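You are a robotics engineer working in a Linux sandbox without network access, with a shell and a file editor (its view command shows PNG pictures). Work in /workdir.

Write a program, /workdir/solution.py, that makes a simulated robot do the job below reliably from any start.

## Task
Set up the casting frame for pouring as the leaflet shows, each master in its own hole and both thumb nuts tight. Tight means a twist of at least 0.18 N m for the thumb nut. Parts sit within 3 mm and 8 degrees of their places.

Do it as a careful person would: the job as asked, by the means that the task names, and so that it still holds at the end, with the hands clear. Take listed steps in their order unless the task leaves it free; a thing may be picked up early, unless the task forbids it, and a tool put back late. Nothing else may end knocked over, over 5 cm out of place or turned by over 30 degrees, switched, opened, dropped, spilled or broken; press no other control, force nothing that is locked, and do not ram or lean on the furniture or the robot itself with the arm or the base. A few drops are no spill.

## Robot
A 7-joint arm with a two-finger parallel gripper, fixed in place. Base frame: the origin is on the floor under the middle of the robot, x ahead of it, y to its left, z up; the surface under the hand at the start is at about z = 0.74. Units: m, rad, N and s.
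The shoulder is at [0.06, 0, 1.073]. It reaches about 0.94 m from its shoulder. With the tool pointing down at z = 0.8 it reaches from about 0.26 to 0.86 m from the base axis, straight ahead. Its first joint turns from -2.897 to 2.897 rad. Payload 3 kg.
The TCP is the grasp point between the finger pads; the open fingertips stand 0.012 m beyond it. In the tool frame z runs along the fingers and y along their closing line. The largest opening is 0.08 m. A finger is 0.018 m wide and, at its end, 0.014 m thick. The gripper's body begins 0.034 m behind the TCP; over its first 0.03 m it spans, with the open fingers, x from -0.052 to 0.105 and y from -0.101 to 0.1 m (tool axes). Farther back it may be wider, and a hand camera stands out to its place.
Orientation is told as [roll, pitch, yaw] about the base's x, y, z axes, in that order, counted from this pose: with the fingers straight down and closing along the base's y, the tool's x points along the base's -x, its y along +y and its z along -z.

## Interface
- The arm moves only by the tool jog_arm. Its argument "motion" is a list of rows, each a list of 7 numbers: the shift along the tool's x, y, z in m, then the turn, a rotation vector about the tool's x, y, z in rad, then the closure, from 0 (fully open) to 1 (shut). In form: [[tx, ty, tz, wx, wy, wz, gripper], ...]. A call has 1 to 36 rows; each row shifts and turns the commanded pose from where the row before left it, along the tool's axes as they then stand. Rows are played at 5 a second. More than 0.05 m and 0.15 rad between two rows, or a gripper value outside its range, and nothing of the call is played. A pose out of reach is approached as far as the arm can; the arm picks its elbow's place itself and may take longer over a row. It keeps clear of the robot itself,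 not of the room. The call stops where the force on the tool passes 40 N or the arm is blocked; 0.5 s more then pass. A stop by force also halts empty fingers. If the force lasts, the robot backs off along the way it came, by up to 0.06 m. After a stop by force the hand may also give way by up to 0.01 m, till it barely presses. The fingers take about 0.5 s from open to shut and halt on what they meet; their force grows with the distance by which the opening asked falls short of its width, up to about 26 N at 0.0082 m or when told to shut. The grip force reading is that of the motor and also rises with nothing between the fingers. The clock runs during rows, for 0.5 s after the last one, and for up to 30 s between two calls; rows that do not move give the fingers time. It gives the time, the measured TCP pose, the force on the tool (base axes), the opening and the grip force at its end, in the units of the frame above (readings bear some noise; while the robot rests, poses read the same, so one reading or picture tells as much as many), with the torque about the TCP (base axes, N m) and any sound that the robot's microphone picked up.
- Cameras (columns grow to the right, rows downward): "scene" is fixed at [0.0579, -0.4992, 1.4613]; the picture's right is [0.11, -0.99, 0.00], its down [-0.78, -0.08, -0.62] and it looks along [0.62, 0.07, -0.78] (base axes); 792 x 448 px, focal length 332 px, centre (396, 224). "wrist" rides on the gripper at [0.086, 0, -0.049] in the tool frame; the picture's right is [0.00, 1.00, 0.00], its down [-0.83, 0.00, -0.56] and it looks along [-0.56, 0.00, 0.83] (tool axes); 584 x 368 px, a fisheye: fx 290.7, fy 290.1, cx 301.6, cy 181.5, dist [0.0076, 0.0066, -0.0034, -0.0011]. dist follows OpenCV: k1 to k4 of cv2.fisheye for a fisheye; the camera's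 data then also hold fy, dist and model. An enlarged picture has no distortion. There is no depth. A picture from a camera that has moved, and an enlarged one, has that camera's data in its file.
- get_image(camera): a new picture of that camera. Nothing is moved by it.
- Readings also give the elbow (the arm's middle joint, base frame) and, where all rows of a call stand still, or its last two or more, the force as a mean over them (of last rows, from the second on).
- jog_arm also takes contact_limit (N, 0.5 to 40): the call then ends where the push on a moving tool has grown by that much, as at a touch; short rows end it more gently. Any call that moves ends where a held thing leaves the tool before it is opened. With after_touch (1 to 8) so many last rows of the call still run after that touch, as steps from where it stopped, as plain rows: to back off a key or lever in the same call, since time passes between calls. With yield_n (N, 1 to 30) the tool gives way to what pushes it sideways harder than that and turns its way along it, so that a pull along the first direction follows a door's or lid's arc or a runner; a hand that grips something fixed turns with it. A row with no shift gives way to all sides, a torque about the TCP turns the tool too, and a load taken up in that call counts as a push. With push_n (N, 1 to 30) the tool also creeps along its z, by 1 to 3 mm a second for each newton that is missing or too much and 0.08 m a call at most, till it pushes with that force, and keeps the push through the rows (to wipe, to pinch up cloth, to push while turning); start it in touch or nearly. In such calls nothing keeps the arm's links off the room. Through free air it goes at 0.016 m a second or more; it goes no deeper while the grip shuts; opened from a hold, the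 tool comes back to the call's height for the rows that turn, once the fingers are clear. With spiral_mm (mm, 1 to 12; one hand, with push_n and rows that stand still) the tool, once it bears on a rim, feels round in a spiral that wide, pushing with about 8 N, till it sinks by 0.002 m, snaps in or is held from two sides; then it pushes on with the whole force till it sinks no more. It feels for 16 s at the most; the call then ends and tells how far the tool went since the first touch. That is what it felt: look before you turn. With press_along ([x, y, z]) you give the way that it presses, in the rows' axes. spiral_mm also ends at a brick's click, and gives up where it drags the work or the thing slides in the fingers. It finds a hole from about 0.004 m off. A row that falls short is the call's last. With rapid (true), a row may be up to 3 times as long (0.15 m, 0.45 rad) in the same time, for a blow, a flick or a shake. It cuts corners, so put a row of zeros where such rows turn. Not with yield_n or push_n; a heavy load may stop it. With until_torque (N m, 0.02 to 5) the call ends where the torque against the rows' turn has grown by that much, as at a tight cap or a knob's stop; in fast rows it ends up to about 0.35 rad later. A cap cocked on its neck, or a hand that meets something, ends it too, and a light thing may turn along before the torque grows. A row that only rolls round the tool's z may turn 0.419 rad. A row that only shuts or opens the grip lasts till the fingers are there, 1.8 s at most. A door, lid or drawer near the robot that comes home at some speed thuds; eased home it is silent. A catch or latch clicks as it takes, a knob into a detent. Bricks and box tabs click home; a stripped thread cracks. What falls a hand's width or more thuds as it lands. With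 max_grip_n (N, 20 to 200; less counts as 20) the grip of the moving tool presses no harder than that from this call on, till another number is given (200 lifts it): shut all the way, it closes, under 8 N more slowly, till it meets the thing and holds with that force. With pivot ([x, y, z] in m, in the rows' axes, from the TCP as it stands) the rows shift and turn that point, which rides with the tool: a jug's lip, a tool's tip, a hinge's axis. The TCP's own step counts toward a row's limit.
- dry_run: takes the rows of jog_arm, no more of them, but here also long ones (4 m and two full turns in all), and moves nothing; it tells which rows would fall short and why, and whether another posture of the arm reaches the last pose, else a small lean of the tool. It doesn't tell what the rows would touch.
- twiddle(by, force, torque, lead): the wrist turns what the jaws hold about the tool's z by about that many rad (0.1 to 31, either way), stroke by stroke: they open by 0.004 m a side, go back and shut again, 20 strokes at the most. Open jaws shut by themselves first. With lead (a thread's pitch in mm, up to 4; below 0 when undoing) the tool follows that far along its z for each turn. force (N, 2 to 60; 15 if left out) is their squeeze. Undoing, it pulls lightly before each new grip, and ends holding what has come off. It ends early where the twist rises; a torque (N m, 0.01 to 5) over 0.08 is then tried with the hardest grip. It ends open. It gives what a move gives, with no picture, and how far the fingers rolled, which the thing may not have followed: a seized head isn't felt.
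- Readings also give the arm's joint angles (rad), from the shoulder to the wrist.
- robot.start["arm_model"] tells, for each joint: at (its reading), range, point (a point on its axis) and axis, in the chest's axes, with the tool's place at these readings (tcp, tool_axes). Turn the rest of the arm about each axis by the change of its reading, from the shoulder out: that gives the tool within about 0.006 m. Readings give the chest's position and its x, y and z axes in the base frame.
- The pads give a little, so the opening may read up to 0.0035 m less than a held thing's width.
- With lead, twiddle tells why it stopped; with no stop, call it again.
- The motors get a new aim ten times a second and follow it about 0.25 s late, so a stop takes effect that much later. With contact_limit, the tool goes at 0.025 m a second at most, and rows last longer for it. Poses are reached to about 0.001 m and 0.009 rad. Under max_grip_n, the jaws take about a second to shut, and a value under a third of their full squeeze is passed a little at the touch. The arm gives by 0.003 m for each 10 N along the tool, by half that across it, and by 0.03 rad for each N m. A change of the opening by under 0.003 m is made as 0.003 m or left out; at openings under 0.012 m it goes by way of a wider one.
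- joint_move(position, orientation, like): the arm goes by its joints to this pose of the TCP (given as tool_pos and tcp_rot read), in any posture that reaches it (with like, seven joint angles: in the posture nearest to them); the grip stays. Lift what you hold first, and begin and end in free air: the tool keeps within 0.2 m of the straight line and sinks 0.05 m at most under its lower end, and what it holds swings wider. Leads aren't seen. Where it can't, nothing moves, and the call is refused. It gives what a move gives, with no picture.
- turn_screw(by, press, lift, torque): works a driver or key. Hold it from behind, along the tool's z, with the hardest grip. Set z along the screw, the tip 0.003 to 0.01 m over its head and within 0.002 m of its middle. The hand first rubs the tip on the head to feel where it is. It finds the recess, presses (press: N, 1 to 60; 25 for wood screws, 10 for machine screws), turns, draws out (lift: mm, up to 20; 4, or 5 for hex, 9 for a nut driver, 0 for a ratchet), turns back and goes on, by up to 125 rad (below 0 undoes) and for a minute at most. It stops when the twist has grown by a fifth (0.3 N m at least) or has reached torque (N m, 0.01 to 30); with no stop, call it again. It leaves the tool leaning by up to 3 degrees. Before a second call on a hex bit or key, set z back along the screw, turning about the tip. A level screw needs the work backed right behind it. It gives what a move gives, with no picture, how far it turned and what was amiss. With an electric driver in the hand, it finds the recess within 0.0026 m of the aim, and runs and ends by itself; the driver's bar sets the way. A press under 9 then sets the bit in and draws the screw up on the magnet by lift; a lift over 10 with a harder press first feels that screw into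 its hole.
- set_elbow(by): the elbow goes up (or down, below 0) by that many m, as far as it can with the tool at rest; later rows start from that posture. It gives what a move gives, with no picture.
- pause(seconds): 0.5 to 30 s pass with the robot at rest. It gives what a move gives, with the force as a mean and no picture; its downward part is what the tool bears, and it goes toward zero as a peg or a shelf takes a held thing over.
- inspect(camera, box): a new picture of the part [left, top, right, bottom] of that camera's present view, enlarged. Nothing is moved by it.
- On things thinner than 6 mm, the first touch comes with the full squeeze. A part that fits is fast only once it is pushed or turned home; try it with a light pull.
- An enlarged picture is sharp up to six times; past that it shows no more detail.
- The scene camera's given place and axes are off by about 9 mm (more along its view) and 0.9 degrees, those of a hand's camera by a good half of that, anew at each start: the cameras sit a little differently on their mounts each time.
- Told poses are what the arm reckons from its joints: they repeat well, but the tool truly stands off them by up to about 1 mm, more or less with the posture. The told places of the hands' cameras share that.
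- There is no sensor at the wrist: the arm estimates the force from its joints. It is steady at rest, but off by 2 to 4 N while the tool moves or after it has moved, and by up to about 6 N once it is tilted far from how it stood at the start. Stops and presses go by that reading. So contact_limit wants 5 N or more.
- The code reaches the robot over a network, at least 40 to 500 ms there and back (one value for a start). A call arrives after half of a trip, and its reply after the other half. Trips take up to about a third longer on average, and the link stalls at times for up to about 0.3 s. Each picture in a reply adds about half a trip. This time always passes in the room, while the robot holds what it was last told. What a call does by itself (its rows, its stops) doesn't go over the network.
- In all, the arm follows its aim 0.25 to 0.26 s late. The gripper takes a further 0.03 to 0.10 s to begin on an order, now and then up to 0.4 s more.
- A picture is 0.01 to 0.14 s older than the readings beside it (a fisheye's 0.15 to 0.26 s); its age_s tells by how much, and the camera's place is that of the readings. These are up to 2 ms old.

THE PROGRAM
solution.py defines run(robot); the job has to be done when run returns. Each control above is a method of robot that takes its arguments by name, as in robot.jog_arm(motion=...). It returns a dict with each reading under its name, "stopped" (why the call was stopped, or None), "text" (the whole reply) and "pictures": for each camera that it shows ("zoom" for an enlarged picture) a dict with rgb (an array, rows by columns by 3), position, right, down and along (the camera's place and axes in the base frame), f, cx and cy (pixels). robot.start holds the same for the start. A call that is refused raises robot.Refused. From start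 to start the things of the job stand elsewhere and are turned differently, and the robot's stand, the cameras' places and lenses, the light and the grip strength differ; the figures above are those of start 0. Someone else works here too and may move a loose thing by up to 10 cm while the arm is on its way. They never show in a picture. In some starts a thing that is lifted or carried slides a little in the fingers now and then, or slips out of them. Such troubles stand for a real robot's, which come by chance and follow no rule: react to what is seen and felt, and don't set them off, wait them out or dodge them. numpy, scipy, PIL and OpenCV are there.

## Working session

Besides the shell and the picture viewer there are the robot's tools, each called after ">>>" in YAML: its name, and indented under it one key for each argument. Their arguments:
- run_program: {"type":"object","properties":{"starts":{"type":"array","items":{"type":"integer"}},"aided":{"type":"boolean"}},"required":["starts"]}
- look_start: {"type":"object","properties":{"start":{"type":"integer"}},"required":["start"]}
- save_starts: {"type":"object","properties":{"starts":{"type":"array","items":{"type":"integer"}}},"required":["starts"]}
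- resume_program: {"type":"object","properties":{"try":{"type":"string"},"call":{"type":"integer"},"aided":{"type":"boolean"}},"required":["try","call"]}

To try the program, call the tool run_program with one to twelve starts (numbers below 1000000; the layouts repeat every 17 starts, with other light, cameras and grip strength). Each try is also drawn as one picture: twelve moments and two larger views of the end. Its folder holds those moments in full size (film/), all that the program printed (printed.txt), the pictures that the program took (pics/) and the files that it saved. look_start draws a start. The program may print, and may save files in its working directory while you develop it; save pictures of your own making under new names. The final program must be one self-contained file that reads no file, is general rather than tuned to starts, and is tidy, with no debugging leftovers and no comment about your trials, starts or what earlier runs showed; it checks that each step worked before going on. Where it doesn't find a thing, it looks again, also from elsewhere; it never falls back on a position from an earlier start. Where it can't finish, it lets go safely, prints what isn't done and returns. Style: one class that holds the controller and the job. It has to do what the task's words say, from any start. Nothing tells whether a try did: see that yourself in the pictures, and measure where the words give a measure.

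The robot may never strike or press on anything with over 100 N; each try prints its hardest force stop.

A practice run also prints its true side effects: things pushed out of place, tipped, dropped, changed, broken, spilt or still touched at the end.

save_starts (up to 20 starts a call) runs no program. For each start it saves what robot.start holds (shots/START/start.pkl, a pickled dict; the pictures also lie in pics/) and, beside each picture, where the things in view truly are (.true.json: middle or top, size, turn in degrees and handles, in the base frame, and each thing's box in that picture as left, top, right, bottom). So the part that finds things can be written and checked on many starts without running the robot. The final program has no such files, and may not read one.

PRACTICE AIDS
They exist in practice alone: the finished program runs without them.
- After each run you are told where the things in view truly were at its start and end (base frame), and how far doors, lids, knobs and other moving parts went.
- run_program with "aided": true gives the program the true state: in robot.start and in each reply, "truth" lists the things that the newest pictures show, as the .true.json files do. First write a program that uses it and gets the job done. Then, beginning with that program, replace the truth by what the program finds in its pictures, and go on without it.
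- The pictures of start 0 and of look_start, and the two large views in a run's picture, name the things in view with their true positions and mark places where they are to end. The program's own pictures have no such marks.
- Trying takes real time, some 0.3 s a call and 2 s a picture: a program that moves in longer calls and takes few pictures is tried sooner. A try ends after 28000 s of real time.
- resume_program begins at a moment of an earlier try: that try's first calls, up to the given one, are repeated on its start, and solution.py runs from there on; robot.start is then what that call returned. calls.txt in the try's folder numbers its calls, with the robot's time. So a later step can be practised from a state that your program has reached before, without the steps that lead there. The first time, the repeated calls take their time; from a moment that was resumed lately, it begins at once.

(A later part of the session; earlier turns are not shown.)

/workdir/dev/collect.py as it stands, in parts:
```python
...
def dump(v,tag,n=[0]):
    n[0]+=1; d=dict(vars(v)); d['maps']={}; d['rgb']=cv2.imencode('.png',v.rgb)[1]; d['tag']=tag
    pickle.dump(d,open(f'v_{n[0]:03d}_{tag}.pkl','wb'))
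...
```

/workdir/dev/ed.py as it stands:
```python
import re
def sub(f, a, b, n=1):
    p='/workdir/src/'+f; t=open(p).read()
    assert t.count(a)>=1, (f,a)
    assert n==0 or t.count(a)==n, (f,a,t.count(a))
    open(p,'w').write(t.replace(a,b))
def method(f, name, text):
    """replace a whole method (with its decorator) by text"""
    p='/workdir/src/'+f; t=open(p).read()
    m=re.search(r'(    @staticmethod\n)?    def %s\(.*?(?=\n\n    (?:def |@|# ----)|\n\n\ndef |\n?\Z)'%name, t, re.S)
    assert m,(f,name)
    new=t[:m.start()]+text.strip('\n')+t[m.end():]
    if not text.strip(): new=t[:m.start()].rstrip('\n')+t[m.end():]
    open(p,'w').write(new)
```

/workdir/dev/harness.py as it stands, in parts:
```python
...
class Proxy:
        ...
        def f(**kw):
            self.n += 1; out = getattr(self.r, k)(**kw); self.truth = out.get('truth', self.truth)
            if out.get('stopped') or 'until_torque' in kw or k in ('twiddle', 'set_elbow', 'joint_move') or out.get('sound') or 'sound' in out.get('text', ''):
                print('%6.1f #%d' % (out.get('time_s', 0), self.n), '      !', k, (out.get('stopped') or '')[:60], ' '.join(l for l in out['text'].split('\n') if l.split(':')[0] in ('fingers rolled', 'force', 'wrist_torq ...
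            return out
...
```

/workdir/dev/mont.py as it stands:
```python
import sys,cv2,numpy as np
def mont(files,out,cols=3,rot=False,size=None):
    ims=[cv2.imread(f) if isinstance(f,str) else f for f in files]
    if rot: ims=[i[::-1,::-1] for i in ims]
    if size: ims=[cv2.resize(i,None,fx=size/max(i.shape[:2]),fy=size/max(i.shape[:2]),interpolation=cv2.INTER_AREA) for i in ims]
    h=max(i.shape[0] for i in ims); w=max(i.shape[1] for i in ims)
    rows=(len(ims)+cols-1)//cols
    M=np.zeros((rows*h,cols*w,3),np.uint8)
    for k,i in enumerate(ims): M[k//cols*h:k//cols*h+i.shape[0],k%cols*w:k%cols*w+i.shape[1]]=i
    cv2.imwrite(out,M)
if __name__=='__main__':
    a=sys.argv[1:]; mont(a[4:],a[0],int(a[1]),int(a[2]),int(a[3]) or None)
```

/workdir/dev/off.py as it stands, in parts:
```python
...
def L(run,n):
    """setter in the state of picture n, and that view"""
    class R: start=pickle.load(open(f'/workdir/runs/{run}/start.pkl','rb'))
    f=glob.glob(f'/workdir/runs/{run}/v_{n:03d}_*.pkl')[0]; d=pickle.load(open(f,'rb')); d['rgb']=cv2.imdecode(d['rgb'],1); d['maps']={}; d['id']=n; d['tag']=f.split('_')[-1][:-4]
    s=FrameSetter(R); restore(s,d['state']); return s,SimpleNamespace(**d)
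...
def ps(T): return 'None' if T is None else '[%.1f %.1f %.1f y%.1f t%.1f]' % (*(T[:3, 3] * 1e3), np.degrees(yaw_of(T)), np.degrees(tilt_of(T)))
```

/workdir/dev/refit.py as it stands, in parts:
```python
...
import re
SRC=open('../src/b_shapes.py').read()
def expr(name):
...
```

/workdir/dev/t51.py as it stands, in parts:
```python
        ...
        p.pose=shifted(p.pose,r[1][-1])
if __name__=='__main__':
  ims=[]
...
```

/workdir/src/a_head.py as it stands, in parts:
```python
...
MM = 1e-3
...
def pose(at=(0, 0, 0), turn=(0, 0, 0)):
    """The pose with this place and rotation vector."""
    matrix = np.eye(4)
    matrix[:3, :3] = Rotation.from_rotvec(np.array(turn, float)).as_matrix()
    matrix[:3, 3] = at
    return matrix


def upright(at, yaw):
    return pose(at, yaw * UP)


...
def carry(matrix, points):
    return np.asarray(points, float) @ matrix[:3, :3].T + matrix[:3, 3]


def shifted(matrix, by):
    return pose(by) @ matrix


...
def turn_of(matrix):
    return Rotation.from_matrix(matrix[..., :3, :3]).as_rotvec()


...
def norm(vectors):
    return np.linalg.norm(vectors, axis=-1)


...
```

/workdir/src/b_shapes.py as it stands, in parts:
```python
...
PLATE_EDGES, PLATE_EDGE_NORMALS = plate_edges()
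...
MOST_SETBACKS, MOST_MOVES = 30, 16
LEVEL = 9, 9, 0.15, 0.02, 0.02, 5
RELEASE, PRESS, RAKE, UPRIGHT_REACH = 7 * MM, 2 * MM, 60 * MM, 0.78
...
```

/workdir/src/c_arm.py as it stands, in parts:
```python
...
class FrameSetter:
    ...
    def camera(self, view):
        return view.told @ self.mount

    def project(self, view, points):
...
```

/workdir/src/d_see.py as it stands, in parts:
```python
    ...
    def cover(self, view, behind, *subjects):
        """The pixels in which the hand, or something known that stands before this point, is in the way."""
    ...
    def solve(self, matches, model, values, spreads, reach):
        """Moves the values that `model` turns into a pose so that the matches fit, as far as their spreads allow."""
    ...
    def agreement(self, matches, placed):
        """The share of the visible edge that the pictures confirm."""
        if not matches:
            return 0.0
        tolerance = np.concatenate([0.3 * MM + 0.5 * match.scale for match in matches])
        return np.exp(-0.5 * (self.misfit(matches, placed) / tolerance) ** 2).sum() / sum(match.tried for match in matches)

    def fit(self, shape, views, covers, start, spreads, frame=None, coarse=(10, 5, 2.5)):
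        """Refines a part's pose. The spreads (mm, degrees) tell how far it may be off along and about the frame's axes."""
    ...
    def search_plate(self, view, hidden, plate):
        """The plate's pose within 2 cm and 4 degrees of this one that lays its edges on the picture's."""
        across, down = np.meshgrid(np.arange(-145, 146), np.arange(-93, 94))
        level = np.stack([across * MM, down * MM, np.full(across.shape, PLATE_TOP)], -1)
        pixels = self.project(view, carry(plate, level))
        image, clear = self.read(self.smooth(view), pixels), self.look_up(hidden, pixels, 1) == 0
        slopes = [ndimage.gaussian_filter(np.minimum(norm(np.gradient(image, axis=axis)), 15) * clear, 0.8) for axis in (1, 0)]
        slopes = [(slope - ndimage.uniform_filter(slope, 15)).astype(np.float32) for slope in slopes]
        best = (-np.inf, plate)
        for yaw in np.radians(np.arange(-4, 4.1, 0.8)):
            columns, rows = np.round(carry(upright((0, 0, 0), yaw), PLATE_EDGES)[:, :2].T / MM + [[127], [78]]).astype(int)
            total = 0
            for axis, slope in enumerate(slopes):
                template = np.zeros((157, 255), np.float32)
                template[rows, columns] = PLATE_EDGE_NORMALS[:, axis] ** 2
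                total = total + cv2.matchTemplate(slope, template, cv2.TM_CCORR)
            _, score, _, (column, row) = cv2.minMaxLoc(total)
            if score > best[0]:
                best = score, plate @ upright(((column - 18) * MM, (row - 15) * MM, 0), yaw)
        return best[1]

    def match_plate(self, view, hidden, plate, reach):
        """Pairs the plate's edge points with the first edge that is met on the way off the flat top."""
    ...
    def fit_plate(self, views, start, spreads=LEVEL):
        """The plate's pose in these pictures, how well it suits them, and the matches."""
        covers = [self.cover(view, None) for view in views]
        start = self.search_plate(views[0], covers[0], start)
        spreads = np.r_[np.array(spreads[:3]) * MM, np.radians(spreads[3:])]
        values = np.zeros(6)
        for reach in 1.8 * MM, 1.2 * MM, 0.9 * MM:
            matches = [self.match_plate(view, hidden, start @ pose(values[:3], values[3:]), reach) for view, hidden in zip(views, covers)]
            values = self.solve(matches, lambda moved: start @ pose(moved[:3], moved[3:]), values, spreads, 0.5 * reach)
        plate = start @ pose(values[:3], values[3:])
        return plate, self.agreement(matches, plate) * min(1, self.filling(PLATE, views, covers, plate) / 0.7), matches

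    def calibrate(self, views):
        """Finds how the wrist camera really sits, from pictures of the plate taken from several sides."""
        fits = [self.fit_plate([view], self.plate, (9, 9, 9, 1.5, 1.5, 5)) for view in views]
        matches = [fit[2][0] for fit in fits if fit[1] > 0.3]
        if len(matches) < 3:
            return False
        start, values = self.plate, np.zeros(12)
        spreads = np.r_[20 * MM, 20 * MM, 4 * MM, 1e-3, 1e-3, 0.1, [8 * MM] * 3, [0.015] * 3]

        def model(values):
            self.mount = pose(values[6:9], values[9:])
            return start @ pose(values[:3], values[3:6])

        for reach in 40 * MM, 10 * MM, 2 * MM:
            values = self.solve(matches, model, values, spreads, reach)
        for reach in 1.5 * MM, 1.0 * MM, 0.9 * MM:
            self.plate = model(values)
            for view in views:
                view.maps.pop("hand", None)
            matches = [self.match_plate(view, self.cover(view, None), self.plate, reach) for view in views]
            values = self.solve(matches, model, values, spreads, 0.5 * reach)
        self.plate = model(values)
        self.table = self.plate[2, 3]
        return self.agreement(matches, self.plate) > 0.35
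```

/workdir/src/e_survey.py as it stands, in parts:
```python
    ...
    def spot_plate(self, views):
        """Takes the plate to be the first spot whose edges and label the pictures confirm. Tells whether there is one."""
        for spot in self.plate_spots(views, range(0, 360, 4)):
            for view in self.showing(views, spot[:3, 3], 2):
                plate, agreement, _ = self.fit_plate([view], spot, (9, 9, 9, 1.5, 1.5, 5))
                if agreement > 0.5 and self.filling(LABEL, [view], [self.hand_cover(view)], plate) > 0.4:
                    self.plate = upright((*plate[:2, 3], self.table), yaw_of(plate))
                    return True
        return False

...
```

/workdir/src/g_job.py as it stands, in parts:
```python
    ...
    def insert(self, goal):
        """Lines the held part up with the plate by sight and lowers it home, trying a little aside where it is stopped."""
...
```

```bash
cd /workdir && cat dev/off.py dev/harness.py && ls runs | tail -30 && cut -c1-220 runs/023_start12/log.txt | head -40
```

```text
import os; os.environ['OPENBLAS_NUM_THREADS']='1'
import glob,pickle,time,sys
exec(compile(''.join(open(f).read() for f in sorted(glob.glob('/workdir/src/*.py'))),'core','exec'),globals())
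np.set_printoptions(precision=2,suppress=True,linewidth=180)
def V(run,tag):
    out=[]
    for f in sorted(glob.glob(f'/workdir/runs/{run}/v_*_{tag}.pkl')):
        d=pickle.load(open(f,'rb')); d['rgb']=cv2.imdecode(d['rgb'],1); d['maps']={}; d['file']=f; out.append(SimpleNamespace(**d))
    return out
def S(run):
    class R: start=pickle.load(open(f'/workdir/runs/{run}/start.pkl','rb'))
    s=FrameSetter(R); s.balance(V(run,'survey')); s.truth=pickle.load(open(f'/workdir/runs/{run}/truth.pkl','rb')); return s
def tpose(t): return upright((*t['centre'][:2],t['foot_top_z'][0]),np.radians(t['yaw']))
def cal(run):
    s=S(run); s.plate=tpose([t for t in s.truth if 'plate' in t['name']][0]); s.true_plate=s.plate; s.ok=s.calibrate(V(run,'plate')); return s
def kindname(t):
    n=t['name']; return 'cone' if 'cone' in n else n.replace(' master','')
def draw(s,v,shape,T,col=(0,255,255),im=None):
    im=np.ascontiguousarray(v.rgb[...,::-1]) if im is None else im
    for q in s.outline(v,shape.pieces if hasattr(shape,'pieces') else shape,T)[2]: cv2.circle(im,tuple(map(int,np.round(q*4))),3,col,-1,shift=2)
    return im
from mont import mont
def restore(s,d):
    for k,v in d.items():
        if k not in('parts','held','n'): setattr(s,k,v)
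    for p,q in zip(s.parts,d['parts']): vars(p).update(q)
    s.held=None if d['held'] is None else s.parts[d['held']]
def L(run,n):
    """setter in the state of picture n, and that view"""
    class R: start=pickle.load(open(f'/workdir/runs/{run}/start.pkl','rb'))
    f=glob.glob(f'/workdir/runs/{run}/v_{n:03d}_*.pkl')[0]; d=pickle.load(open(f,'rb')); d['rgb']=cv2.imdecode(d['rgb'],1); d['maps']={}; d['id']=n; d['tag']=f.split('_')[-1][:-4]
    s=FrameSetter(R); restore(s,d['state']); return s,SimpleNamespace(**d)
def ST(run,name):
    class R: start=pickle.load(open(f'/workdir/runs/{run}/start.pkl','rb'))
    s=FrameSetter(R); restore(s,pickle.load(open(sorted(glob.glob(f'/workdir/runs/{run}/state_{name}*.pkl'))[0],'rb'))); return s
def ps(T): return 'None' if T is None else '[%.1f %.1f %.1f y%.1f t%.1f]' % (*(T[:3, 3] * 1e3), np.degrees(yaw_of(T)), np.degrees(tilt_of(T)))


import pickle, time, sys, traceback, functools
LOG = open('log.txt', 'w'); DEPTH = [0]; COUNT = [0]; T0 = time.time()
np.set_printoptions(precision=1, suppress=True, linewidth=200)
def ps(T): return 'None' if T is None else '[%.1f %.1f %.1f y%.1f t%.1f]' % (*(T[:3, 3] * 1e3), np.degrees(yaw_of(T)), np.degrees(tilt_of(T)))
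def log(s, *a): print('%6.1f #%d' % (s.reading.get('time_s', 0), s.robot.n), ' ' * DEPTH[0], *a, file=LOG, flush=True)
def state(s): return dict(mount=s.mount, gains=s.gains, table=s.table, plate=s.plate, leaflet=s.leaflet, offset=s.offset.copy(), closure=s.closure, in_hand=s.in_hand,
    held=None if s.held is None else [p is s.held for p in s.parts].index(True), parts=[{k: v for k, v in vars(p).items() if k != 'kind'} for p in s.parts], n=s.robot.n,
    gripped=s.gripped, contact=s.contact, plate_drawn=s.plate_drawn, unsure=s.unsure, tight=s.tight, reviewed=s.reviewed)
class Proxy:
    def __init__(self, r): self.r = r; self.n = 0; self.start = r.start; self.Refused = r.Refused; self.truth = {}
    def __getattr__(self, k):
        def f(**kw):
            self.n += 1; out = getattr(self.r, k)(**kw); self.truth = out.get('truth', self.truth)
            if out.get('stopped') or 'until_torque' in kw or k in ('twiddle', 'set_elbow', 'joint_move') or out.get('sound') or 'sound' in out.get('text', ''):
                print('%6.1f #%d' % (out.get('time_s', 0), self.n), '      !', k, (out.get('stopped') or '')[:60], ' '.join(l for l in out['text'].split('\n') if l.split(':')[0] in ('fingers rolled', 'force', 'wrist_torque', 'width') or 'sound' in l or 'heard' in l or (k == 'joint_move' and 'joint' in l)), file=LOG, flush=True)
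            return out
        return f
class Dev(FrameSetter):
    def snap(self, *a):
        v = super().snap(*a); COUNT[0] += 1; f = sys._getframe(1); tag = f.f_code.co_name
        while tag in ('look_from', 'close_ups', 'wrapped', '<listcomp>'): f = f.f_back; tag = f.f_code.co_name
        d = dict(vars(v)); d['maps'] = {}; d['rgb'] = cv2.imencode('.png', v.rgb)[1]; d['state'] = state(self); d['truth'] = self.robot.truth
        pickle.dump(d, open(f'v_{COUNT[0]:03d}_{tag.replace("_", "")}.pkl', 'wb')); v.id = COUNT[0]; return v
def wrap_method(name, show):
    base = getattr(FrameSetter, name)
    def wrapped(s, *a, **k):
        if name in ('advance', 'empty_hand', 'plan_placing', 'tighten_nuts', 'review'): pickle.dump({**state(s), 'bare': s.bare, 'raised': s.raised}, open(f'state_{s.robot.n:04d}_{name}.pkl', 'wb'))
        if name in ('tighten_nuts', 'review', 'stand_clear'): log(s, '=====', name)
        if name in ('advance', 'twist_nut') and time.time() - T0 > BUDGET: raise Unfinished('the time for this trial is up')
        if name == 'advance': log(s, '=====', a[0].name, 'move', a[0].moves, [p is a[0] for p in s.parts].index(True), 'real %.0f' % (time.time() - T0))
        try: r = base(s, *a, **k)
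        except Setback as e:
            if not getattr(e, 'seen', 0): log(s, 'SETBACK in', name, e); e.seen = 1
            raise
        t = show(s, r, *a, **k)
        if t is not None: log(s, name, t)
        return r
    setattr(Dev, name, wrapped)
def rel(s, p):
    if p.pose is None: return 'None'
    return ps(inverse(s.nearest_twin(p.kind, s.plate @ p.place, p.pose)) @ p.pose)
def grasp_text(g): return 'at %s pitch %.0f w %.1f' % (g.tool[:3, 3] * 1e3, np.degrees(np.arccos(min(1, -g.tool[2, 2]))), g.width * 1e3)
def hand_text(s): return '%s %s' % (s.in_hand[:3, 3] * 1e3, np.degrees(turn_of(FINGERS_DOWN @ s.in_hand)))
def truth_text(s, p):
    c = carry(p.pose, p.kind.middle); T = [t for t in s.robot.truth or [] if p.name in t['name'].replace('locating', '')]
    if not T: return ''
    t = min(T, key=lambda t: norm(np.array(t['centre']) - c))
    return ' TRUE d%s tilt %s vs %.0f' % ((np.array(t['centre']) - c) @ s.tool()[:3, :3] * 1e3, t['tilt'], np.degrees(tilt_of(p.pose)))
def nut_truth(s): return ' TRUE ' + str([(t['name'][:5], t['foot_top_z'][0], t['tilt'], t['yaw']) for t in s.robot.truth or [] if t['name'] in ('thumb nut', 'clamp bar', 'casting plate')])
def final_truth(s): return ' '.join('%s %s' % (p.name, rel(s, p)) for p in s.parts if p.done and p.step > 1)
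caller = lambda: sys._getframe(3).f_code.co_name
SHOW = dict(
    advance=lambda *a: None, tighten_nuts=lambda *a: None, review=lambda s, r: [p.name for p in s.parts if not p.done and p.step < s.reviewed + 1], stand_clear=lambda s, r: final_truth(s), empty_hand=lambda s, r, *a: '', rake=lambda s, r, t, p, *o: '%s pull %s force %s' % (ps(t @ FINGERS_DOWN), p * 1e3, s.reading['force']),
    drag=lambda s, r, t, route: '%s by %s force %s' % (ps(t @ FINGERS_DOWN), route[-1] * 1e3, s.reading['force']), calibrate=lambda s, r, v: '%s n%d mount %s %s plate %s' % (r, len(v), s.mount[:3, 3] * 1e3, turn_of(s.mount) * 1e3, ps(s.plate)),
    spot_parts=lambda s, r, v, least: 'v%d missing %s tilted %s' % (v[0].id, [p.name for p in s.parts if p.pose is None], [p.name + ps(p.pose) for p in s.parts if p.pose is not None and tilt_of(p.pose) > .12]),
    fit_anew=lambda s, r, sh, v, *a: None if caller() == 'spot_parts' else 'v%d %s %.2f' % (v[0].id, ps(r[0]), r[1]),
    fit=lambda s, r, sh, v, c, st, *a, **k: 'v%d %.2f moved %s' % (v[0].id, r[1], ps(inverse(st) @ r[0])) if caller() in ('pick', 'measure_held', 'track_plate', 'review', 'sight_nut') else None,
    fit_plate=lambda s, r, v, st, *a: 'v%d %.2f moved %s' % (v[0].id, r[1], ps(inverse(st) @ r[0])) if caller() == 'track_plate' else None,
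    is_home=lambda s, r, p: '%s %s' % (r, rel(s, p)) if norm((s.plate @ p.place - p.pose)[:3, 3]) < .05 else None,
    plan_placing=lambda s, r, *a: r and '%s goal %s' % (grasp_text(r[0]), ps(r[1])), plan_parking=lambda s, r, p, *a: '%s %s' % (p.name, r and '%s goal %s' % (grasp_text(r[0]), ps(r[1]))),
    pick=lambda s, r, p, g: 'width %.1f force %s %s' % (s.reading['width'] * 1e3, s.reading['force'], hand_text(s)),
    measure_held=lambda s, r: hand_text(s) + truth_text(s, s.held),
    lower=lambda s, r, g, *a: '%s miss %s' % (r, (s.tool() - g)[:3, 3] * 1e3),
    insert=lambda s, r, g: rel(s, s.held), set_down=lambda s, r, g, **k: '', twist_nut=lambda s, r: r, sight_nut=lambda s, r, p: rel(s, p) + nut_truth(s), change_posture=lambda s, r, g: '',
    travel=lambda s, r, g: None if norm((s.tool() - g)[:3, 3]) < .003 else 'miss %s %s' % ((s.tool() - g)[:3, 3] * 1e3, s.reading['joint angles']),
    rise=lambda s, r, b: None if s.held is None else '%.1f' % (b * 1e3))
for name, show in SHOW.items():
    if hasattr(FrameSetter, name): wrap_method(name, show)
def restore(s, d):
    for k, v in d.items():
        if k not in ('parts', 'held', 'n'): setattr(s, k, v)
    for p, q in zip(s.parts, d['parts']): vars(p).update(q)
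    s.held = None if d['held'] is None else s.parts[d['held']]
def run(robot):
    pickle.dump(dict(robot.start), open('start.pkl', 'wb'))
    s = Dev(Proxy(robot))
    try: main(s)
    except Exception: traceback.print_exc(file=LOG); LOG.flush(); raise
    pickle.dump({**state(s), 'bare': s.bare, 'raised': s.raised}, open('state_end.pkl', 'wb')); log(s, 'END real %.0f' % (time.time() - T0))
def main(s): s.work()
MOST_SETBACKS, MOST_MOVES = 7, 9
BUDGET = 3000
011_start36
012_start1
012_start16
012_start2
012_start4
012_start7
012_start8
013_start0
013_start3
015_start0
015_start3
016_start0
016_start1
016_start2
016_start3
017_start2
017_start7
018_start5
018_start8
019_start5
019_start8
020_start200
020_start201
020_start202
020_start203
021_start5
021_start9
022_start5
023_start12
023_start3
   0.0 #0  EXP 12 namespace(skip=('master',), drop={9: 5, 11: 6, 12: 6}, tighten=False, over=0.0)
   1.5 #2  empty_hand 
  36.4 #22  calibrate True n8 mount [ 6.8  1.6 -3.9] [-5.2  0.1 -4.9] plate [643.3 -7.0 735.6 y-82.0 t0.0]
  58.9 #42  fit_plate v18 0.60 moved [0.5 1.0 -0.1 y0.1 t0.0]
  58.9 #42  spot_parts v11 missing [] tilted ['cone[534.6 -172.0 737.3 y-136.5 t32.3]']
  58.9 #42  ===== long wall move 0 8 real 60
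  91.8 #48  fit_anew v21 [623.9 288.2 733.5 y122.3 t1.4] 0.56
  91.8 #48  plan_placing at [ 0.  0. 68.] pitch 0 w 6.0 goal [689.4 -0.9 744.4 y98.1 t0.0]
 100.2 #51  fit v24 0.08 moved [-0.1 0.5 -0.0 y0.0 t0.0]
 100.2 #51  SETBACK in pick the long wall has been moved
 102.9 #53  empty_hand 
 127.8 #73  fit_plate v32 0.58 moved [-0.7 -0.1 -0.1 y0.1 t0.0]
 127.8 #73  spot_parts v25 missing ['long wall'] tilted ['cone[534.1 -171.6 736.5 y-128.6 t28.9]']
 172.3 #93  fit_plate v32 0.58 moved [0.1 0.7 -0.1 y0.1 t0.0]
 172.3 #93  spot_parts v25 missing [] tilted ['cone[534.4 -171.1 737.3 y-130.0 t30.3]', 'long wall[639.0 301.6 736.9 y-57.6 t17.0]']
 172.3 #93  ===== long wall move 1 8 real 175
 207.9 #99  fit_anew v45 [662.4 316.9 739.0 y122.4 t0.2] 0.57
 207.9 #99  plan_placing at [ 0.  0. 68.] pitch 0 w 6.0 goal [689.8 -0.0 744.4 y98.4 t0.0]
 216.0 #102  fit v48 0.12 moved [-0.2 0.4 0.0 y1.2 t0.0]
 216.0 #102  SETBACK in pick the long wall has been moved
 218.5 #104  empty_hand 
 243.9 #124  fit_plate v56 0.57 moved [0.2 -0.8 -0.1 y0.2 t0.0]
 243.9 #124  spot_parts v49 missing ['long wall'] tilted ['cone[534.9 -171.8 736.0 y-134.3 t31.0]', 'cone[829.0 -72.6 729.9 y-11.5 t8.4]', 'long wall[639.0 301.6 736.9 y-57.6 t17.0]', 'thumb nut[818.1 61.5 745.1 y15.6 t1
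 290.5 #144  fit_plate v56 0.56 moved [0.1 0.9 -0.1 y-0.9 t0.0]
 290.5 #144  spot_parts v49 missing ['long wall'] tilted ['cone[534.5 -170.5 736.3 y-135.1 t28.4]', 'cone[826.8 -72.9 733.3 y-5.2 t9.9]', 'long wall[639.0 301.6 736.9 y-57.6 t17.0]']
 340.8 #164  fit_plate v56 0.56 moved [0.6 0.1 -0.1 y0.9 t0.0]
 340.8 #164  spot_parts v49 missing [] tilted ['cone[531.0 -166.5 729.2 y-13.4 t7.6]', 'cone[826.8 -73.2 733.4 y-5.8 t10.3]', 'long wall[639.0 301.6 736.9 y-57.6 t17.0]', 'thumb nut[710.9 -206.1 749.5 y17.0 t180.0]']
 340.8 #164  ===== long wall move 2 8 real 357
 383.3 #170  fit_anew v79 [628.4 292.3 734.1 y122.4 t4.0] 0.56
 383.3 #170  plan_placing at [ 0.  0. 68.] pitch 0 w 6.0 goal [690.1 -0.8 744.4 y98.6 t0.0]
 388.5 #173  fit v82 0.02 moved [-0.0 -0.2 -0.0 y0.1 t0.0]
 388.5 #173  SETBACK in pick the long wall has been moved
 391.2 #175  empty_hand 
 416.7 #195  fit_plate v90 0.58 moved [-0.5 -0.6 -0.1 y0.0 t0.0]
 416.7 #195  spot_parts v83 missing ['long wall'] tilted ['cone[534.8 -172.1 736.0 y-137.0 t32.7]']
 468.8 #215  fit_plate v90 0.56 moved [-0.1 0.6 -0.1 y-0.8 t0.0]
 468.8 #215  spot_parts v83 missing ['long wall'] tilted ['cone[533.6 -170.9 737.2 y-134.2 t28.7]']
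 516.9 #235  fit_plate v90 0.55 moved [0.5 0.0 -0.1 y-0.0 t0.0]
 516.9 #235  spot_parts v83 missing [] tilted []
 516.9 #235  ===== long wall move 3 8 real 528
```

```bash
cd /workdir && grep -h "calibrate" runs/*/log.txt | cut -c1-140 | sort | uniq | head -60; cat > dev/t60.py <<'E'
from off import *
run=sys.argv[1]
fs=sorted(glob.glob(f'/workdir/runs/{run}/v_*_findplate.pkl')); ids=[int(f.split('/v_')[1][:3]) for f in fs]
print(ids)
ids=ids[-8:]
s,_=L(run,ids[0]); views=[L(run,i)[1] for i in ids]
print(ps(s.plate), s.table)
for v in views:
    p,a,m=s.fit_plate([v],s.plate,(9,9,9,1.5,1.5,5)); print(v.id,ps(p),'%.2f'%a,len(m[0].points),m[0].tried)
print(s.calibrate(views), s.mount[:3,3]*1e3, turn_of(s.mount)*1e3, ps(s.plate))
ims=[]
for v in views:
    m=s.match_plate(v,s.cover(v,None),s.plate,0.9e-3); print(v.id,'%.2f'%s.agreement([m],s.plate))
    im=np.ascontiguousarray(v.rgb[...,::-1])
    for q in s.project(v,carry(s.plate,PLATE_EDGES)): cv2.circle(im,tuple(map(int,np.round(q*4))),4,(0,255,255),-1,shift=2)
    ims.append(im)
pickle.dump(ims,open('/tmp/ims.pkl','wb'))
print(ims[0].shape)
cv2.imwrite('../m.png',np.vstack([np.hstack([cv2.resize(i,(500,500)) for i in ims[k:k+4]]) for k in (0,4)]))
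E
cd dev && python3 t60.py 023_start12
```

```text
  25.7 #16  calibrate True n6 mount [ 5.4 -3.5 -1.3] [-7.9 -1.1  1.7] plate [638.4 -42.9 739.8 y-87.9 t0.0]
  26.1 #16  calibrate True n6 mount [ 5.6 -3.6 -1.2] [-8.  -1.6  3.5] plate [638.4 -42.9 739.7 y-88.0 t0.0]
  27.1 #18  calibrate True n6 mount [ 5.5 -3.8 -0.8] [-8.1 -0.6 -0. ] plate [638.5 -42.9 739.2 y-87.8 t0.0]
  28.1 #16  calibrate True n5 mount [0.8 2.5 3.5] [-5.  -1.2  6.8] plate [754.6 -118.0 739.9 y0.1 t0.0]
  28.7 #16  calibrate True n6 mount [-0.7  0.7  5.3] [-2.4  1.5 -2.3] plate [614.2 -87.2 739.6 y-95.0 t0.0]
  29.4 #16  calibrate True n6 mount [-0.6  0.9  5.2] [-2.   1.5 -2. ] plate [614.3 -87.2 739.7 y-95.0 t0.0]
  30.1 #18  calibrate True n6 mount [-1.5  0.9  5. ] [-2.3  4.6 -8.9] plate [614.3 -87.2 739.9 y-94.6 t0.0]
  31.8 #15  calibrate False n5 mount [0. 0. 0.] [0. 0. 0.] plate [630.0 -444.7 740.0 y64.1 t0.0]
  33.1 #18  calibrate True n6 mount [-0.1 -3.6  0.3] [-1.5  0.2  4.5] plate [632.7 -96.0 739.5 y-99.0 t0.0]
  36.4 #22  calibrate True n8 mount [ 6.8  1.6 -3.9] [-5.2  0.1 -4.9] plate [643.3 -7.0 735.6 y-82.0 t0.0]
  37.1 #20  calibrate True n7 mount [1.7 2.3 3.4] [-6.2 -3.9  3.6] plate [754.6 -117.8 740.2 y0.2 t0.0]
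  37.4 #22  calibrate True n8 mount [0.7 2.9 2.6] [-2.4 -3.7 15.7] plate [677.6 -19.8 739.1 y1.0 t0.0]
  38.2 #22  calibrate True n8 mount [-6.7  0.8  1.5] [ 1.2 -1.4 12.6] plate [699.8 -127.6 738.6 y-85.5 t0.0]
  39.4 #22  calibrate True n8 mount [-0.7  1.1  5.2] [-1.4  1.6  2.3] plate [614.2 -87.1 739.9 y-95.2 t0.0]
  40.2 #22  calibrate True n8 mount [-0.8 -3.1 -7. ] [-2.4  2.6 -3.6] plate [624.7 -64.3 738.7 y-8.8 t0.0]
  40.9 #22  calibrate True n8 mount [ -2.5  -1.8 -10.2] [-5.3  3.7 -2.5] plate [656.8 -209.7 740.1 y-94.2 t0.0]
  41.2 #22  calibrate True n8 mount [ 1.1  6.9 -5.8] [-2.2  7.5  5.8] plate [668.7 -35.1 739.5 y-89.1 t0.0]
  44.7 #22  calibrate True n8 mount [2.2 2.6 3.1] [5.1 5.3 2.6] plate [661.7 12.2 740.3 y-89.5 t0.0]
  45.2 #22  calibrate True n8 mount [2.3 2.3 3.2] [4.2 5.1 2.9] plate [661.8 12.2 740.2 y-89.6 t0.0]
  46.1 #22  calibrate True n8 mount [2.2 1.9 3.3] [2.6 5.4 3.5] plate [661.8 12.2 740.2 y-89.6 t0.0]
  50.3 #26  calibrate True n8 mount [-1.2  5.1  2.1] [ 3.  -4.5 -1.5] plate [532.4 499.5 739.7 y-42.4 t0.0]
  50.8 #23  calibrate False n4 mount [0. 0. 0.] [0. 0. 0.] plate [710.3 -425.1 740.0 y-34.0 t0.0]
  50.8 #26  calibrate True n8 mount [-1.   5.1  2.2] [ 2.7 -5.  -1.7] plate [532.5 499.4 739.7 y-42.4 t0.0]
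  54.3 #26  calibrate True n8 mount [-0.1  0.6  2. ] [1.5 1.4 4.9] plate [463.6 540.1 739.0 y-38.4 t0.0]
  79.8 #35  calibrate False n5 mount [0. 0. 0.] [0. 0. 0.] plate [672.1 -386.6 740.0 y0.0 t0.0]
 122.0 #53  calibrate False n5 mount [0. 0. 0.] [0. 0. 0.] plate [632.8 -411.6 740.0 y43.3 t0.0]
 166.9 #70  calibrate False n5 mount [0. 0. 0.] [0. 0. 0.] plate [677.0 -383.1 740.0 y1.0 t0.0]
[1, 2, 3, 4, 5, 6, 7, 8, 9, 10]
[640.3 -15.3 740.0 y-82.6 t0.0] 0.74
3 [633.8 -18.6 739.2 y-82.3 t0.1] 0.41 283 490
4 [634.2 -4.3 737.5 y-82.3 t0.5] 0.35 281 497
5 [637.1 -7.1 738.2 y-82.6 t0.7] 0.28 277 496
6 [643.0 -11.2 734.9 y-82.4 t0.6] 0.44 332 477
7 [645.6 -11.7 737.4 y-82.2 t0.9] 0.36 291 495
8 [649.6 -12.5 737.7 y-82.2 t0.2] 0.41 305 497
9 [652.1 -10.8 739.1 y-82.5 t1.2] 0.35 282 500
10 [639.2 -15.5 736.5 y-82.4 t0.3] 0.44 312 491
True [ 6.75  1.63 -3.86] [-5.2   0.06 -4.89] [643.3 -7.0 735.6 y-82.0 t0.0]
3 0.34
4 0.39
5 0.18
6 0.42
7 0.39
8 0.31
9 0.36
10 0.44
(584, 584, 3)
```

View /workdir/m.png

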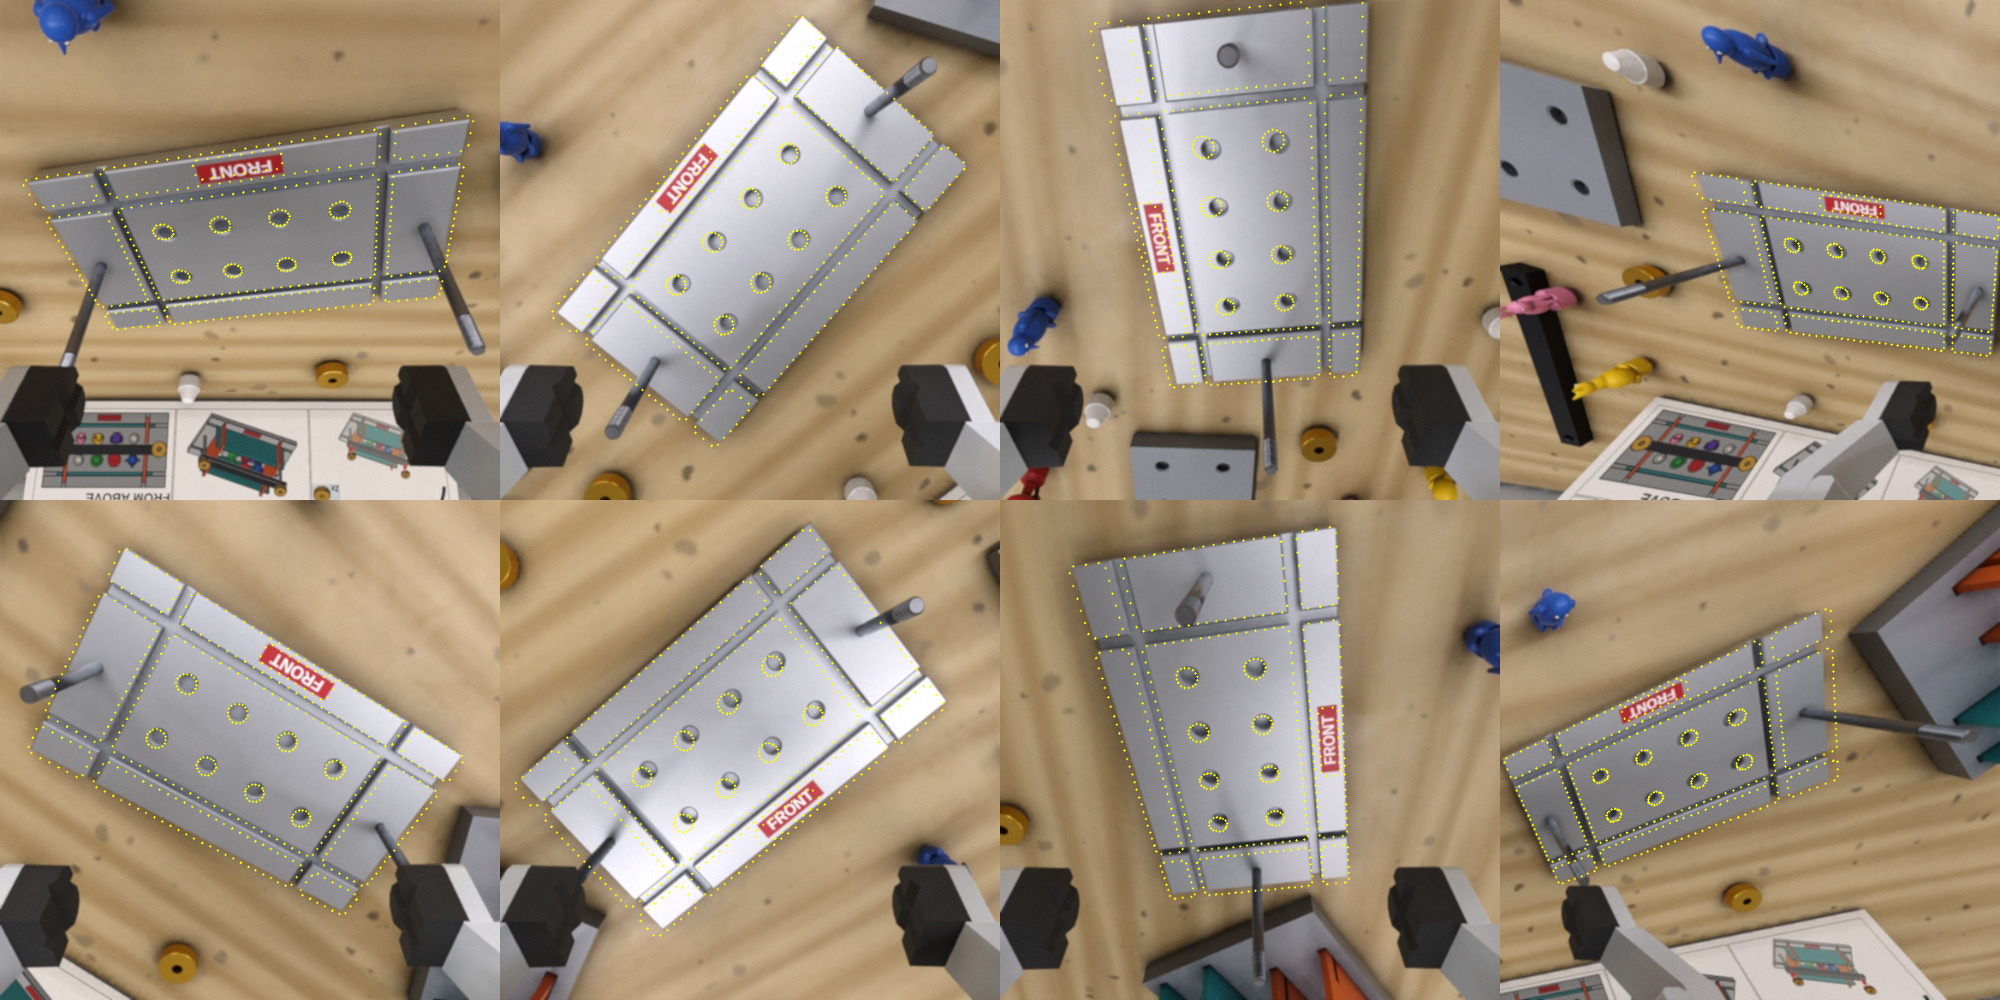

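```bash
cd /workdir && cp -r src bak/c10_0 && cat > /tmp/e1.py <<'E'
import sys; sys.path.insert(0,'/workdir/dev')
from ed import *
sub('d_see.py','''        """The plate's pose within 2 cm and 4 degrees of this one that lays its edges on the picture's."""
        across, down = np.meshgrid(np.arange(-145, 146), np.arange(-93, 94))''','''        """The score and the pose, within 2 cm and 4 degrees of this one, that lays the plate's edges on the picture's."""
        across, down = np.meshgrid(np.arange(-147, 148), np.arange(-98, 99))''')
sub('d_see.py','''upright(((column - 18) * MM, (row - 15) * MM, 0), yaw)
        return best[1]''','''upright(((column - 20) * MM, (row - 20) * MM, 0), yaw)
        return best''')
sub('d_see.py','''        """The plate's pose in these pictures, how well it suits them, and the matches."""
        covers = [self.cover(view, None) for view in views]
        start = self.search_plate(views[0], covers[0], start)
''','''        """The plate's pose in these pictures, how well it suits them, and the matches. Unless level, it may be nearer or farther."""
        covers = [self.cover(view, None) for view in views]
        sight = start[:3, 3] - self.camera(views[0])[:3, 3]
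        starts = [shifted(start, depth * MM * sight / norm(sight)) for depth in ([0] if spreads is LEVEL else range(-30, 31, 5))]
        start = max((self.search_plate(views[0], covers[0], start) for start in starts), key=lambda found: found[0])[1]
''')
method('d_see.py','calibrate','''    def calibrate(self, views):
        """Finds how the wrist camera really sits, from pictures of the plate. Tells whether they all agree on it."""
        start, values = self.plate, np.zeros(12)
        spreads = np.r_[30 * MM, 30 * MM, 4 * MM, 1e-3, 1e-3, 0.1, 8 * MM, 8 * MM, 12 * MM, [0.015] * 3]

        def model(values):
            self.mount = pose(values[6:9], values[9:])
            for view in views:
                view.maps.pop("hand", None)
            return start @ pose(values[:3], values[3:6])

        for _ in range(4):
            fits = [self.fit_plate([view], self.plate, FREE) for view in views]
            matches = [fit[2][0] for fit in fits if fit[1] > max(0.3, 0.7 * max(fit[1] for fit in fits))]
            for reach in 40 * MM, 10 * MM, 2 * MM:
                values = self.solve(matches, model, values, spreads, reach)
            for reach in 1.5 * MM, 1.0 * MM, 0.9 * MM:
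                self.plate = model(values)
                matches = [self.match_plate(view, self.cover(view, None), self.plate, reach) for view in views]
                values = self.solve(matches, model, values, spreads, 0.5 * reach)
            self.plate = model(values)
            self.AG = [self.agreement([match], self.plate) for match in matches], [fit[1] for fit in fits], _
            if sum(self.agreement([match], self.plate) > 0.5 for match in matches) >= max(4, len(views) - 1):
                self.table = self.plate[2, 3]
                return True
        return False
''')
sub('b_shapes.py','LEVEL = 9, 9, 0.15, 0.02, 0.02, 5','LEVEL, FREE = (9, 9, 0.15, 0.02, 0.02, 5), (9, 9, 9, 1.5, 1.5, 5)')
sub('e_survey.py','spot, (9, 9, 9, 1.5, 1.5, 5))','spot, FREE)')
E
python3 /tmp/e1.py; cat > dev/t61.py <<'E'
from off import *
from multiprocessing import Pool
def one(run):
    fs=sorted(glob.glob(f'/workdir/runs/{run}/v_*_findplate.pkl')); ids=[int(f.split('/v_')[1][:3]) for f in fs]
    if not ids: return None
    try: vs=[L(run,i) for i in ids]
    except Exception as e: return run+' '+repr(e)
    vs=[(s,v) for s,v in vs if v.dist is None][-8:]
    if not vs: return None
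    s=vs[-1][0]; views=[v for _,v in vs]; t=time.time()
    ok=s.calibrate(views)
    return '%-14s %s %s %s %s | %s | %s %d %.1fs'%(run,ok,np.round(s.mount[:3,3]*1e3,1),np.round(turn_of(s.mount)*1e3,1),ps(s.plate),np.array(s.AG[0]),np.array(s.AG[1]),s.AG[2],time.time()-t)
if __name__=='__main__':
    for r in Pool(4).imap(one,sorted(os.listdir('/workdir/runs'))):
        if r: print(r)
E
nproc; cd dev && python3 t61.py
```

```text
2
012_start1     False [ 0.2 -0.5  2.3] [1.  0.8 6.9] [676.5 -383.6 739.2 y0.0 t0.0] | [0.15 0.11 0.09 0.1  0.18 0.15 0.09 0.09] | [0.13 0.13 0.1  0.08 0.17 0.12 0.12 0.08] 3 29.1s
012_start2     False [ 0.6 -1.6  0. ] [-6.8 -0.3 -1. ] [710.2 -424.4 739.2 y-34.1 t0.0] | [0.11 0.15 0.13 0.1 ] | [0.05 0.09 0.04 0.04] 3 15.1s
013_start0     True [ 5.4 -3.5 -1.3] [-7.9 -0.9  0.6] [638.4 -42.9 739.8 y-87.9 t0.0] | [0.81 0.79 0.75 0.83 0.74 0.81] | [0.82 0.8  0.74 0.83 0.75 0.82] 0 6.7s
013_start3     True [-0.7  0.7  5.3] [-2.5  1.7 -2.9] [614.2 -87.2 739.6 y-94.9 t0.0] | [0.81 0.85 0.76 0.8  0.8  0.86] | [0.82 0.85 0.77 0.85 0.82 0.86] 0 3.8s
015_start0     True [ 5.5 -3.6 -1.3] [-8.1 -1.2  2.7] [638.4 -42.9 739.7 y-88.0 t0.0] | [0.82 0.78 0.74 0.83 0.74 0.82] | [0.82 0.8  0.75 0.84 0.75 0.82] 0 6.1s
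015_start3     True [-0.6  0.8  5.2] [-2.2  1.4 -1.3] [614.2 -87.2 739.7 y-95.0 t0.0] | [0.82 0.85 0.77 0.81 0.8  0.86] | [0.83 0.86 0.78 0.87 0.81 0.86] 0 5.8s
016_start0     True [ 5.4 -3.9 -0.8] [-8.4 -0.4 -0.7] [638.4 -42.9 739.2 y-87.7 t0.0] | [0.82 0.78 0.71 0.83 0.73 0.82] | [0.81 0.79 0.75 0.83 0.76 0.84] 0 5.8s
016_start1     True [-0.1 -3.7  0.3] [-1.8  0.3  4.4] [632.7 -96.0 739.5 y-99.0 t0.0] | [0.84 0.79 0.76 0.83 0.79 0.82] | [0.84 0.8  0.75 0.83 0.81 0.83] 0 5.6s
016_start2     True [0.8 2.5 3.5] [-5.2 -1.   6.8] [754.6 -118.0 739.9 y0.1 t0.0] | [0.78 0.78 0.83 0.77 0.82] | [0.81 0.79 0.85 0.84 0.86] 0 4.6s
016_start3     True [-1.5  0.8  5.1] [-2.3  4.7 -8.8] [614.3 -87.2 739.9 y-94.6 t0.0] | [0.82 0.85 0.76 0.83 0.8  0.84] | [0.84 0.87 0.78 0.85 0.82 0.85] 0 6.0s
017_start2     True [1.6 2.3 3.4] [-6.1 -3.7  3.7] [754.6 -117.8 740.2 y0.2 t0.0] | [0.78 0.76 0.68 0.81 0.75 0.79 0.77] | [0.79 0.81 0.77 0.85 0.86 0.83 0.79] 0 6.4s
017_start7     True [ -2.5  -2.7 -10.2] [-8.7  3.6 -2.6] [656.8 -209.7 739.9 y-94.2 t0.0] | [0.79 0.83 0.86 0.64 0.81 0.72 0.77 0.74] | [0.79 0.84 0.86 0.74 0.83 0.85 0.79 0.75] 0 8.1s
018_start5     True [2.2 2.6 3.1] [4.9 5.6 2.7] [661.7 12.2 740.3 y-89.6 t0.0] | [0.65 0.8  0.75 0.71 0.81 0.82 0.77 0.72] | [0.69 0.8  0.78 0.75 0.82 0.84 0.79 0.74] 0 7.9s
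018_start8     True [-1.2  5.1  2.1] [ 2.8 -4.5 -1.5] [532.4 499.5 739.7 y-42.4 t0.0] | [0.71 0.79 0.77 0.67 0.85 0.85 0.78 0.78] | [0.76 0.82 0.79 0.8  0.86 0.86 0.8  0.79] 0 8.0s
019_start5     True [2.2 2.4 3.2] [4.5 5.6 3.1] [661.8 12.2 740.3 y-89.6 t0.0] | [0.66 0.8  0.76 0.7  0.8  0.84 0.77 0.72] | [0.69 0.8  0.78 0.74 0.83 0.84 0.79 0.75] 0 7.1s
019_start8     True [-1.   5.1  2.2] [ 2.6 -5.  -1.7] [532.5 499.4 739.7 y-42.4 t0.0] | [0.72 0.79 0.78 0.67 0.8  0.83 0.79 0.79] | [0.77 0.82 0.79 0.8  0.86 0.85 0.8  0.8 ] 0 8.2s
020_start200   True [0.7 2.9 2.6] [-2.4 -3.7 15.7] [677.6 -19.8 739.1 y1.0 t0.0] | [0.75 0.81 0.76 0.64 0.82 0.84 0.76 0.74] | [0.77 0.82 0.77 0.71 0.82 0.86 0.79 0.77] 0 8.2s
020_start201   True [ 0.7  6.6 -5.7] [-3.2  9.2  5.9] [668.7 -35.1 739.4 y-89.1 t0.0] | [0.7  0.77 0.78 0.67 0.83 0.83 0.74 0.71] | [0.7  0.79 0.79 0.72 0.82 0.84 0.75 0.73] 0 8.3s
020_start202   True [-0.9 -3.2 -6.9] [-2.5  3.1 -3.6] [624.7 -64.3 738.7 y-8.8 t0.0] | [0.76 0.84 0.81 0.67 0.8  0.86 0.78 0.75] | [0.77 0.85 0.82 0.76 0.83 0.88 0.81 0.77] 0 6.2s
020_start203   True [-0.1  0.5  2. ] [1.2 1.4 4.9] [463.6 540.1 739.0 y-38.4 t0.0] | [0.62 0.77 0.7  0.67 0.83 0.82 0.78 0.71] | [0.72 0.79 0.79 0.78 0.84 0.84 0.8  0.73] 0 8.0s
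021_start5     True [2.2 2.  3.3] [3.  5.5 3.5] [661.8 12.2 740.2 y-89.6 t0.0] | [0.65 0.8  0.78 0.64 0.8  0.83 0.78 0.72] | [0.69 0.8  0.77 0.73 0.81 0.84 0.81 0.75] 0 7.9s
021_start9     True [-6.6  0.9  1.5] [ 1.4 -1.7 12.7] [699.8 -127.6 738.6 y-85.6 t0.0] | [0.76 0.77 0.77 0.63 0.82 0.81 0.74 0.69] | [0.78 0.78 0.81 0.69 0.82 0.83 0.77 0.71] 0 6.7s
023_start12    True [  2.8   2.8 -13.7] [-11.6   5.7  -0.1] [644.9 -8.2 739.5 y-82.1 t0.0] | [0.71 0.76 0.73 0.57 0.82 0.76 0.7  0.68] | [0.75 0.77 0.79 0.69 0.82 0.8  0.71 0.71] 0 7.0s
023_start3     True [-0.7  1.1  5.2] [-1.4  1.8  2.4] [614.2 -87.1 739.9 y-95.2 t0.0] | [0.77 0.83 0.78 0.76 0.86 0.84 0.79 0.8 ] | [0.78 0.86 0.82 0.79 0.86 0.85 0.83 0.8 ] 0 4.6s
```

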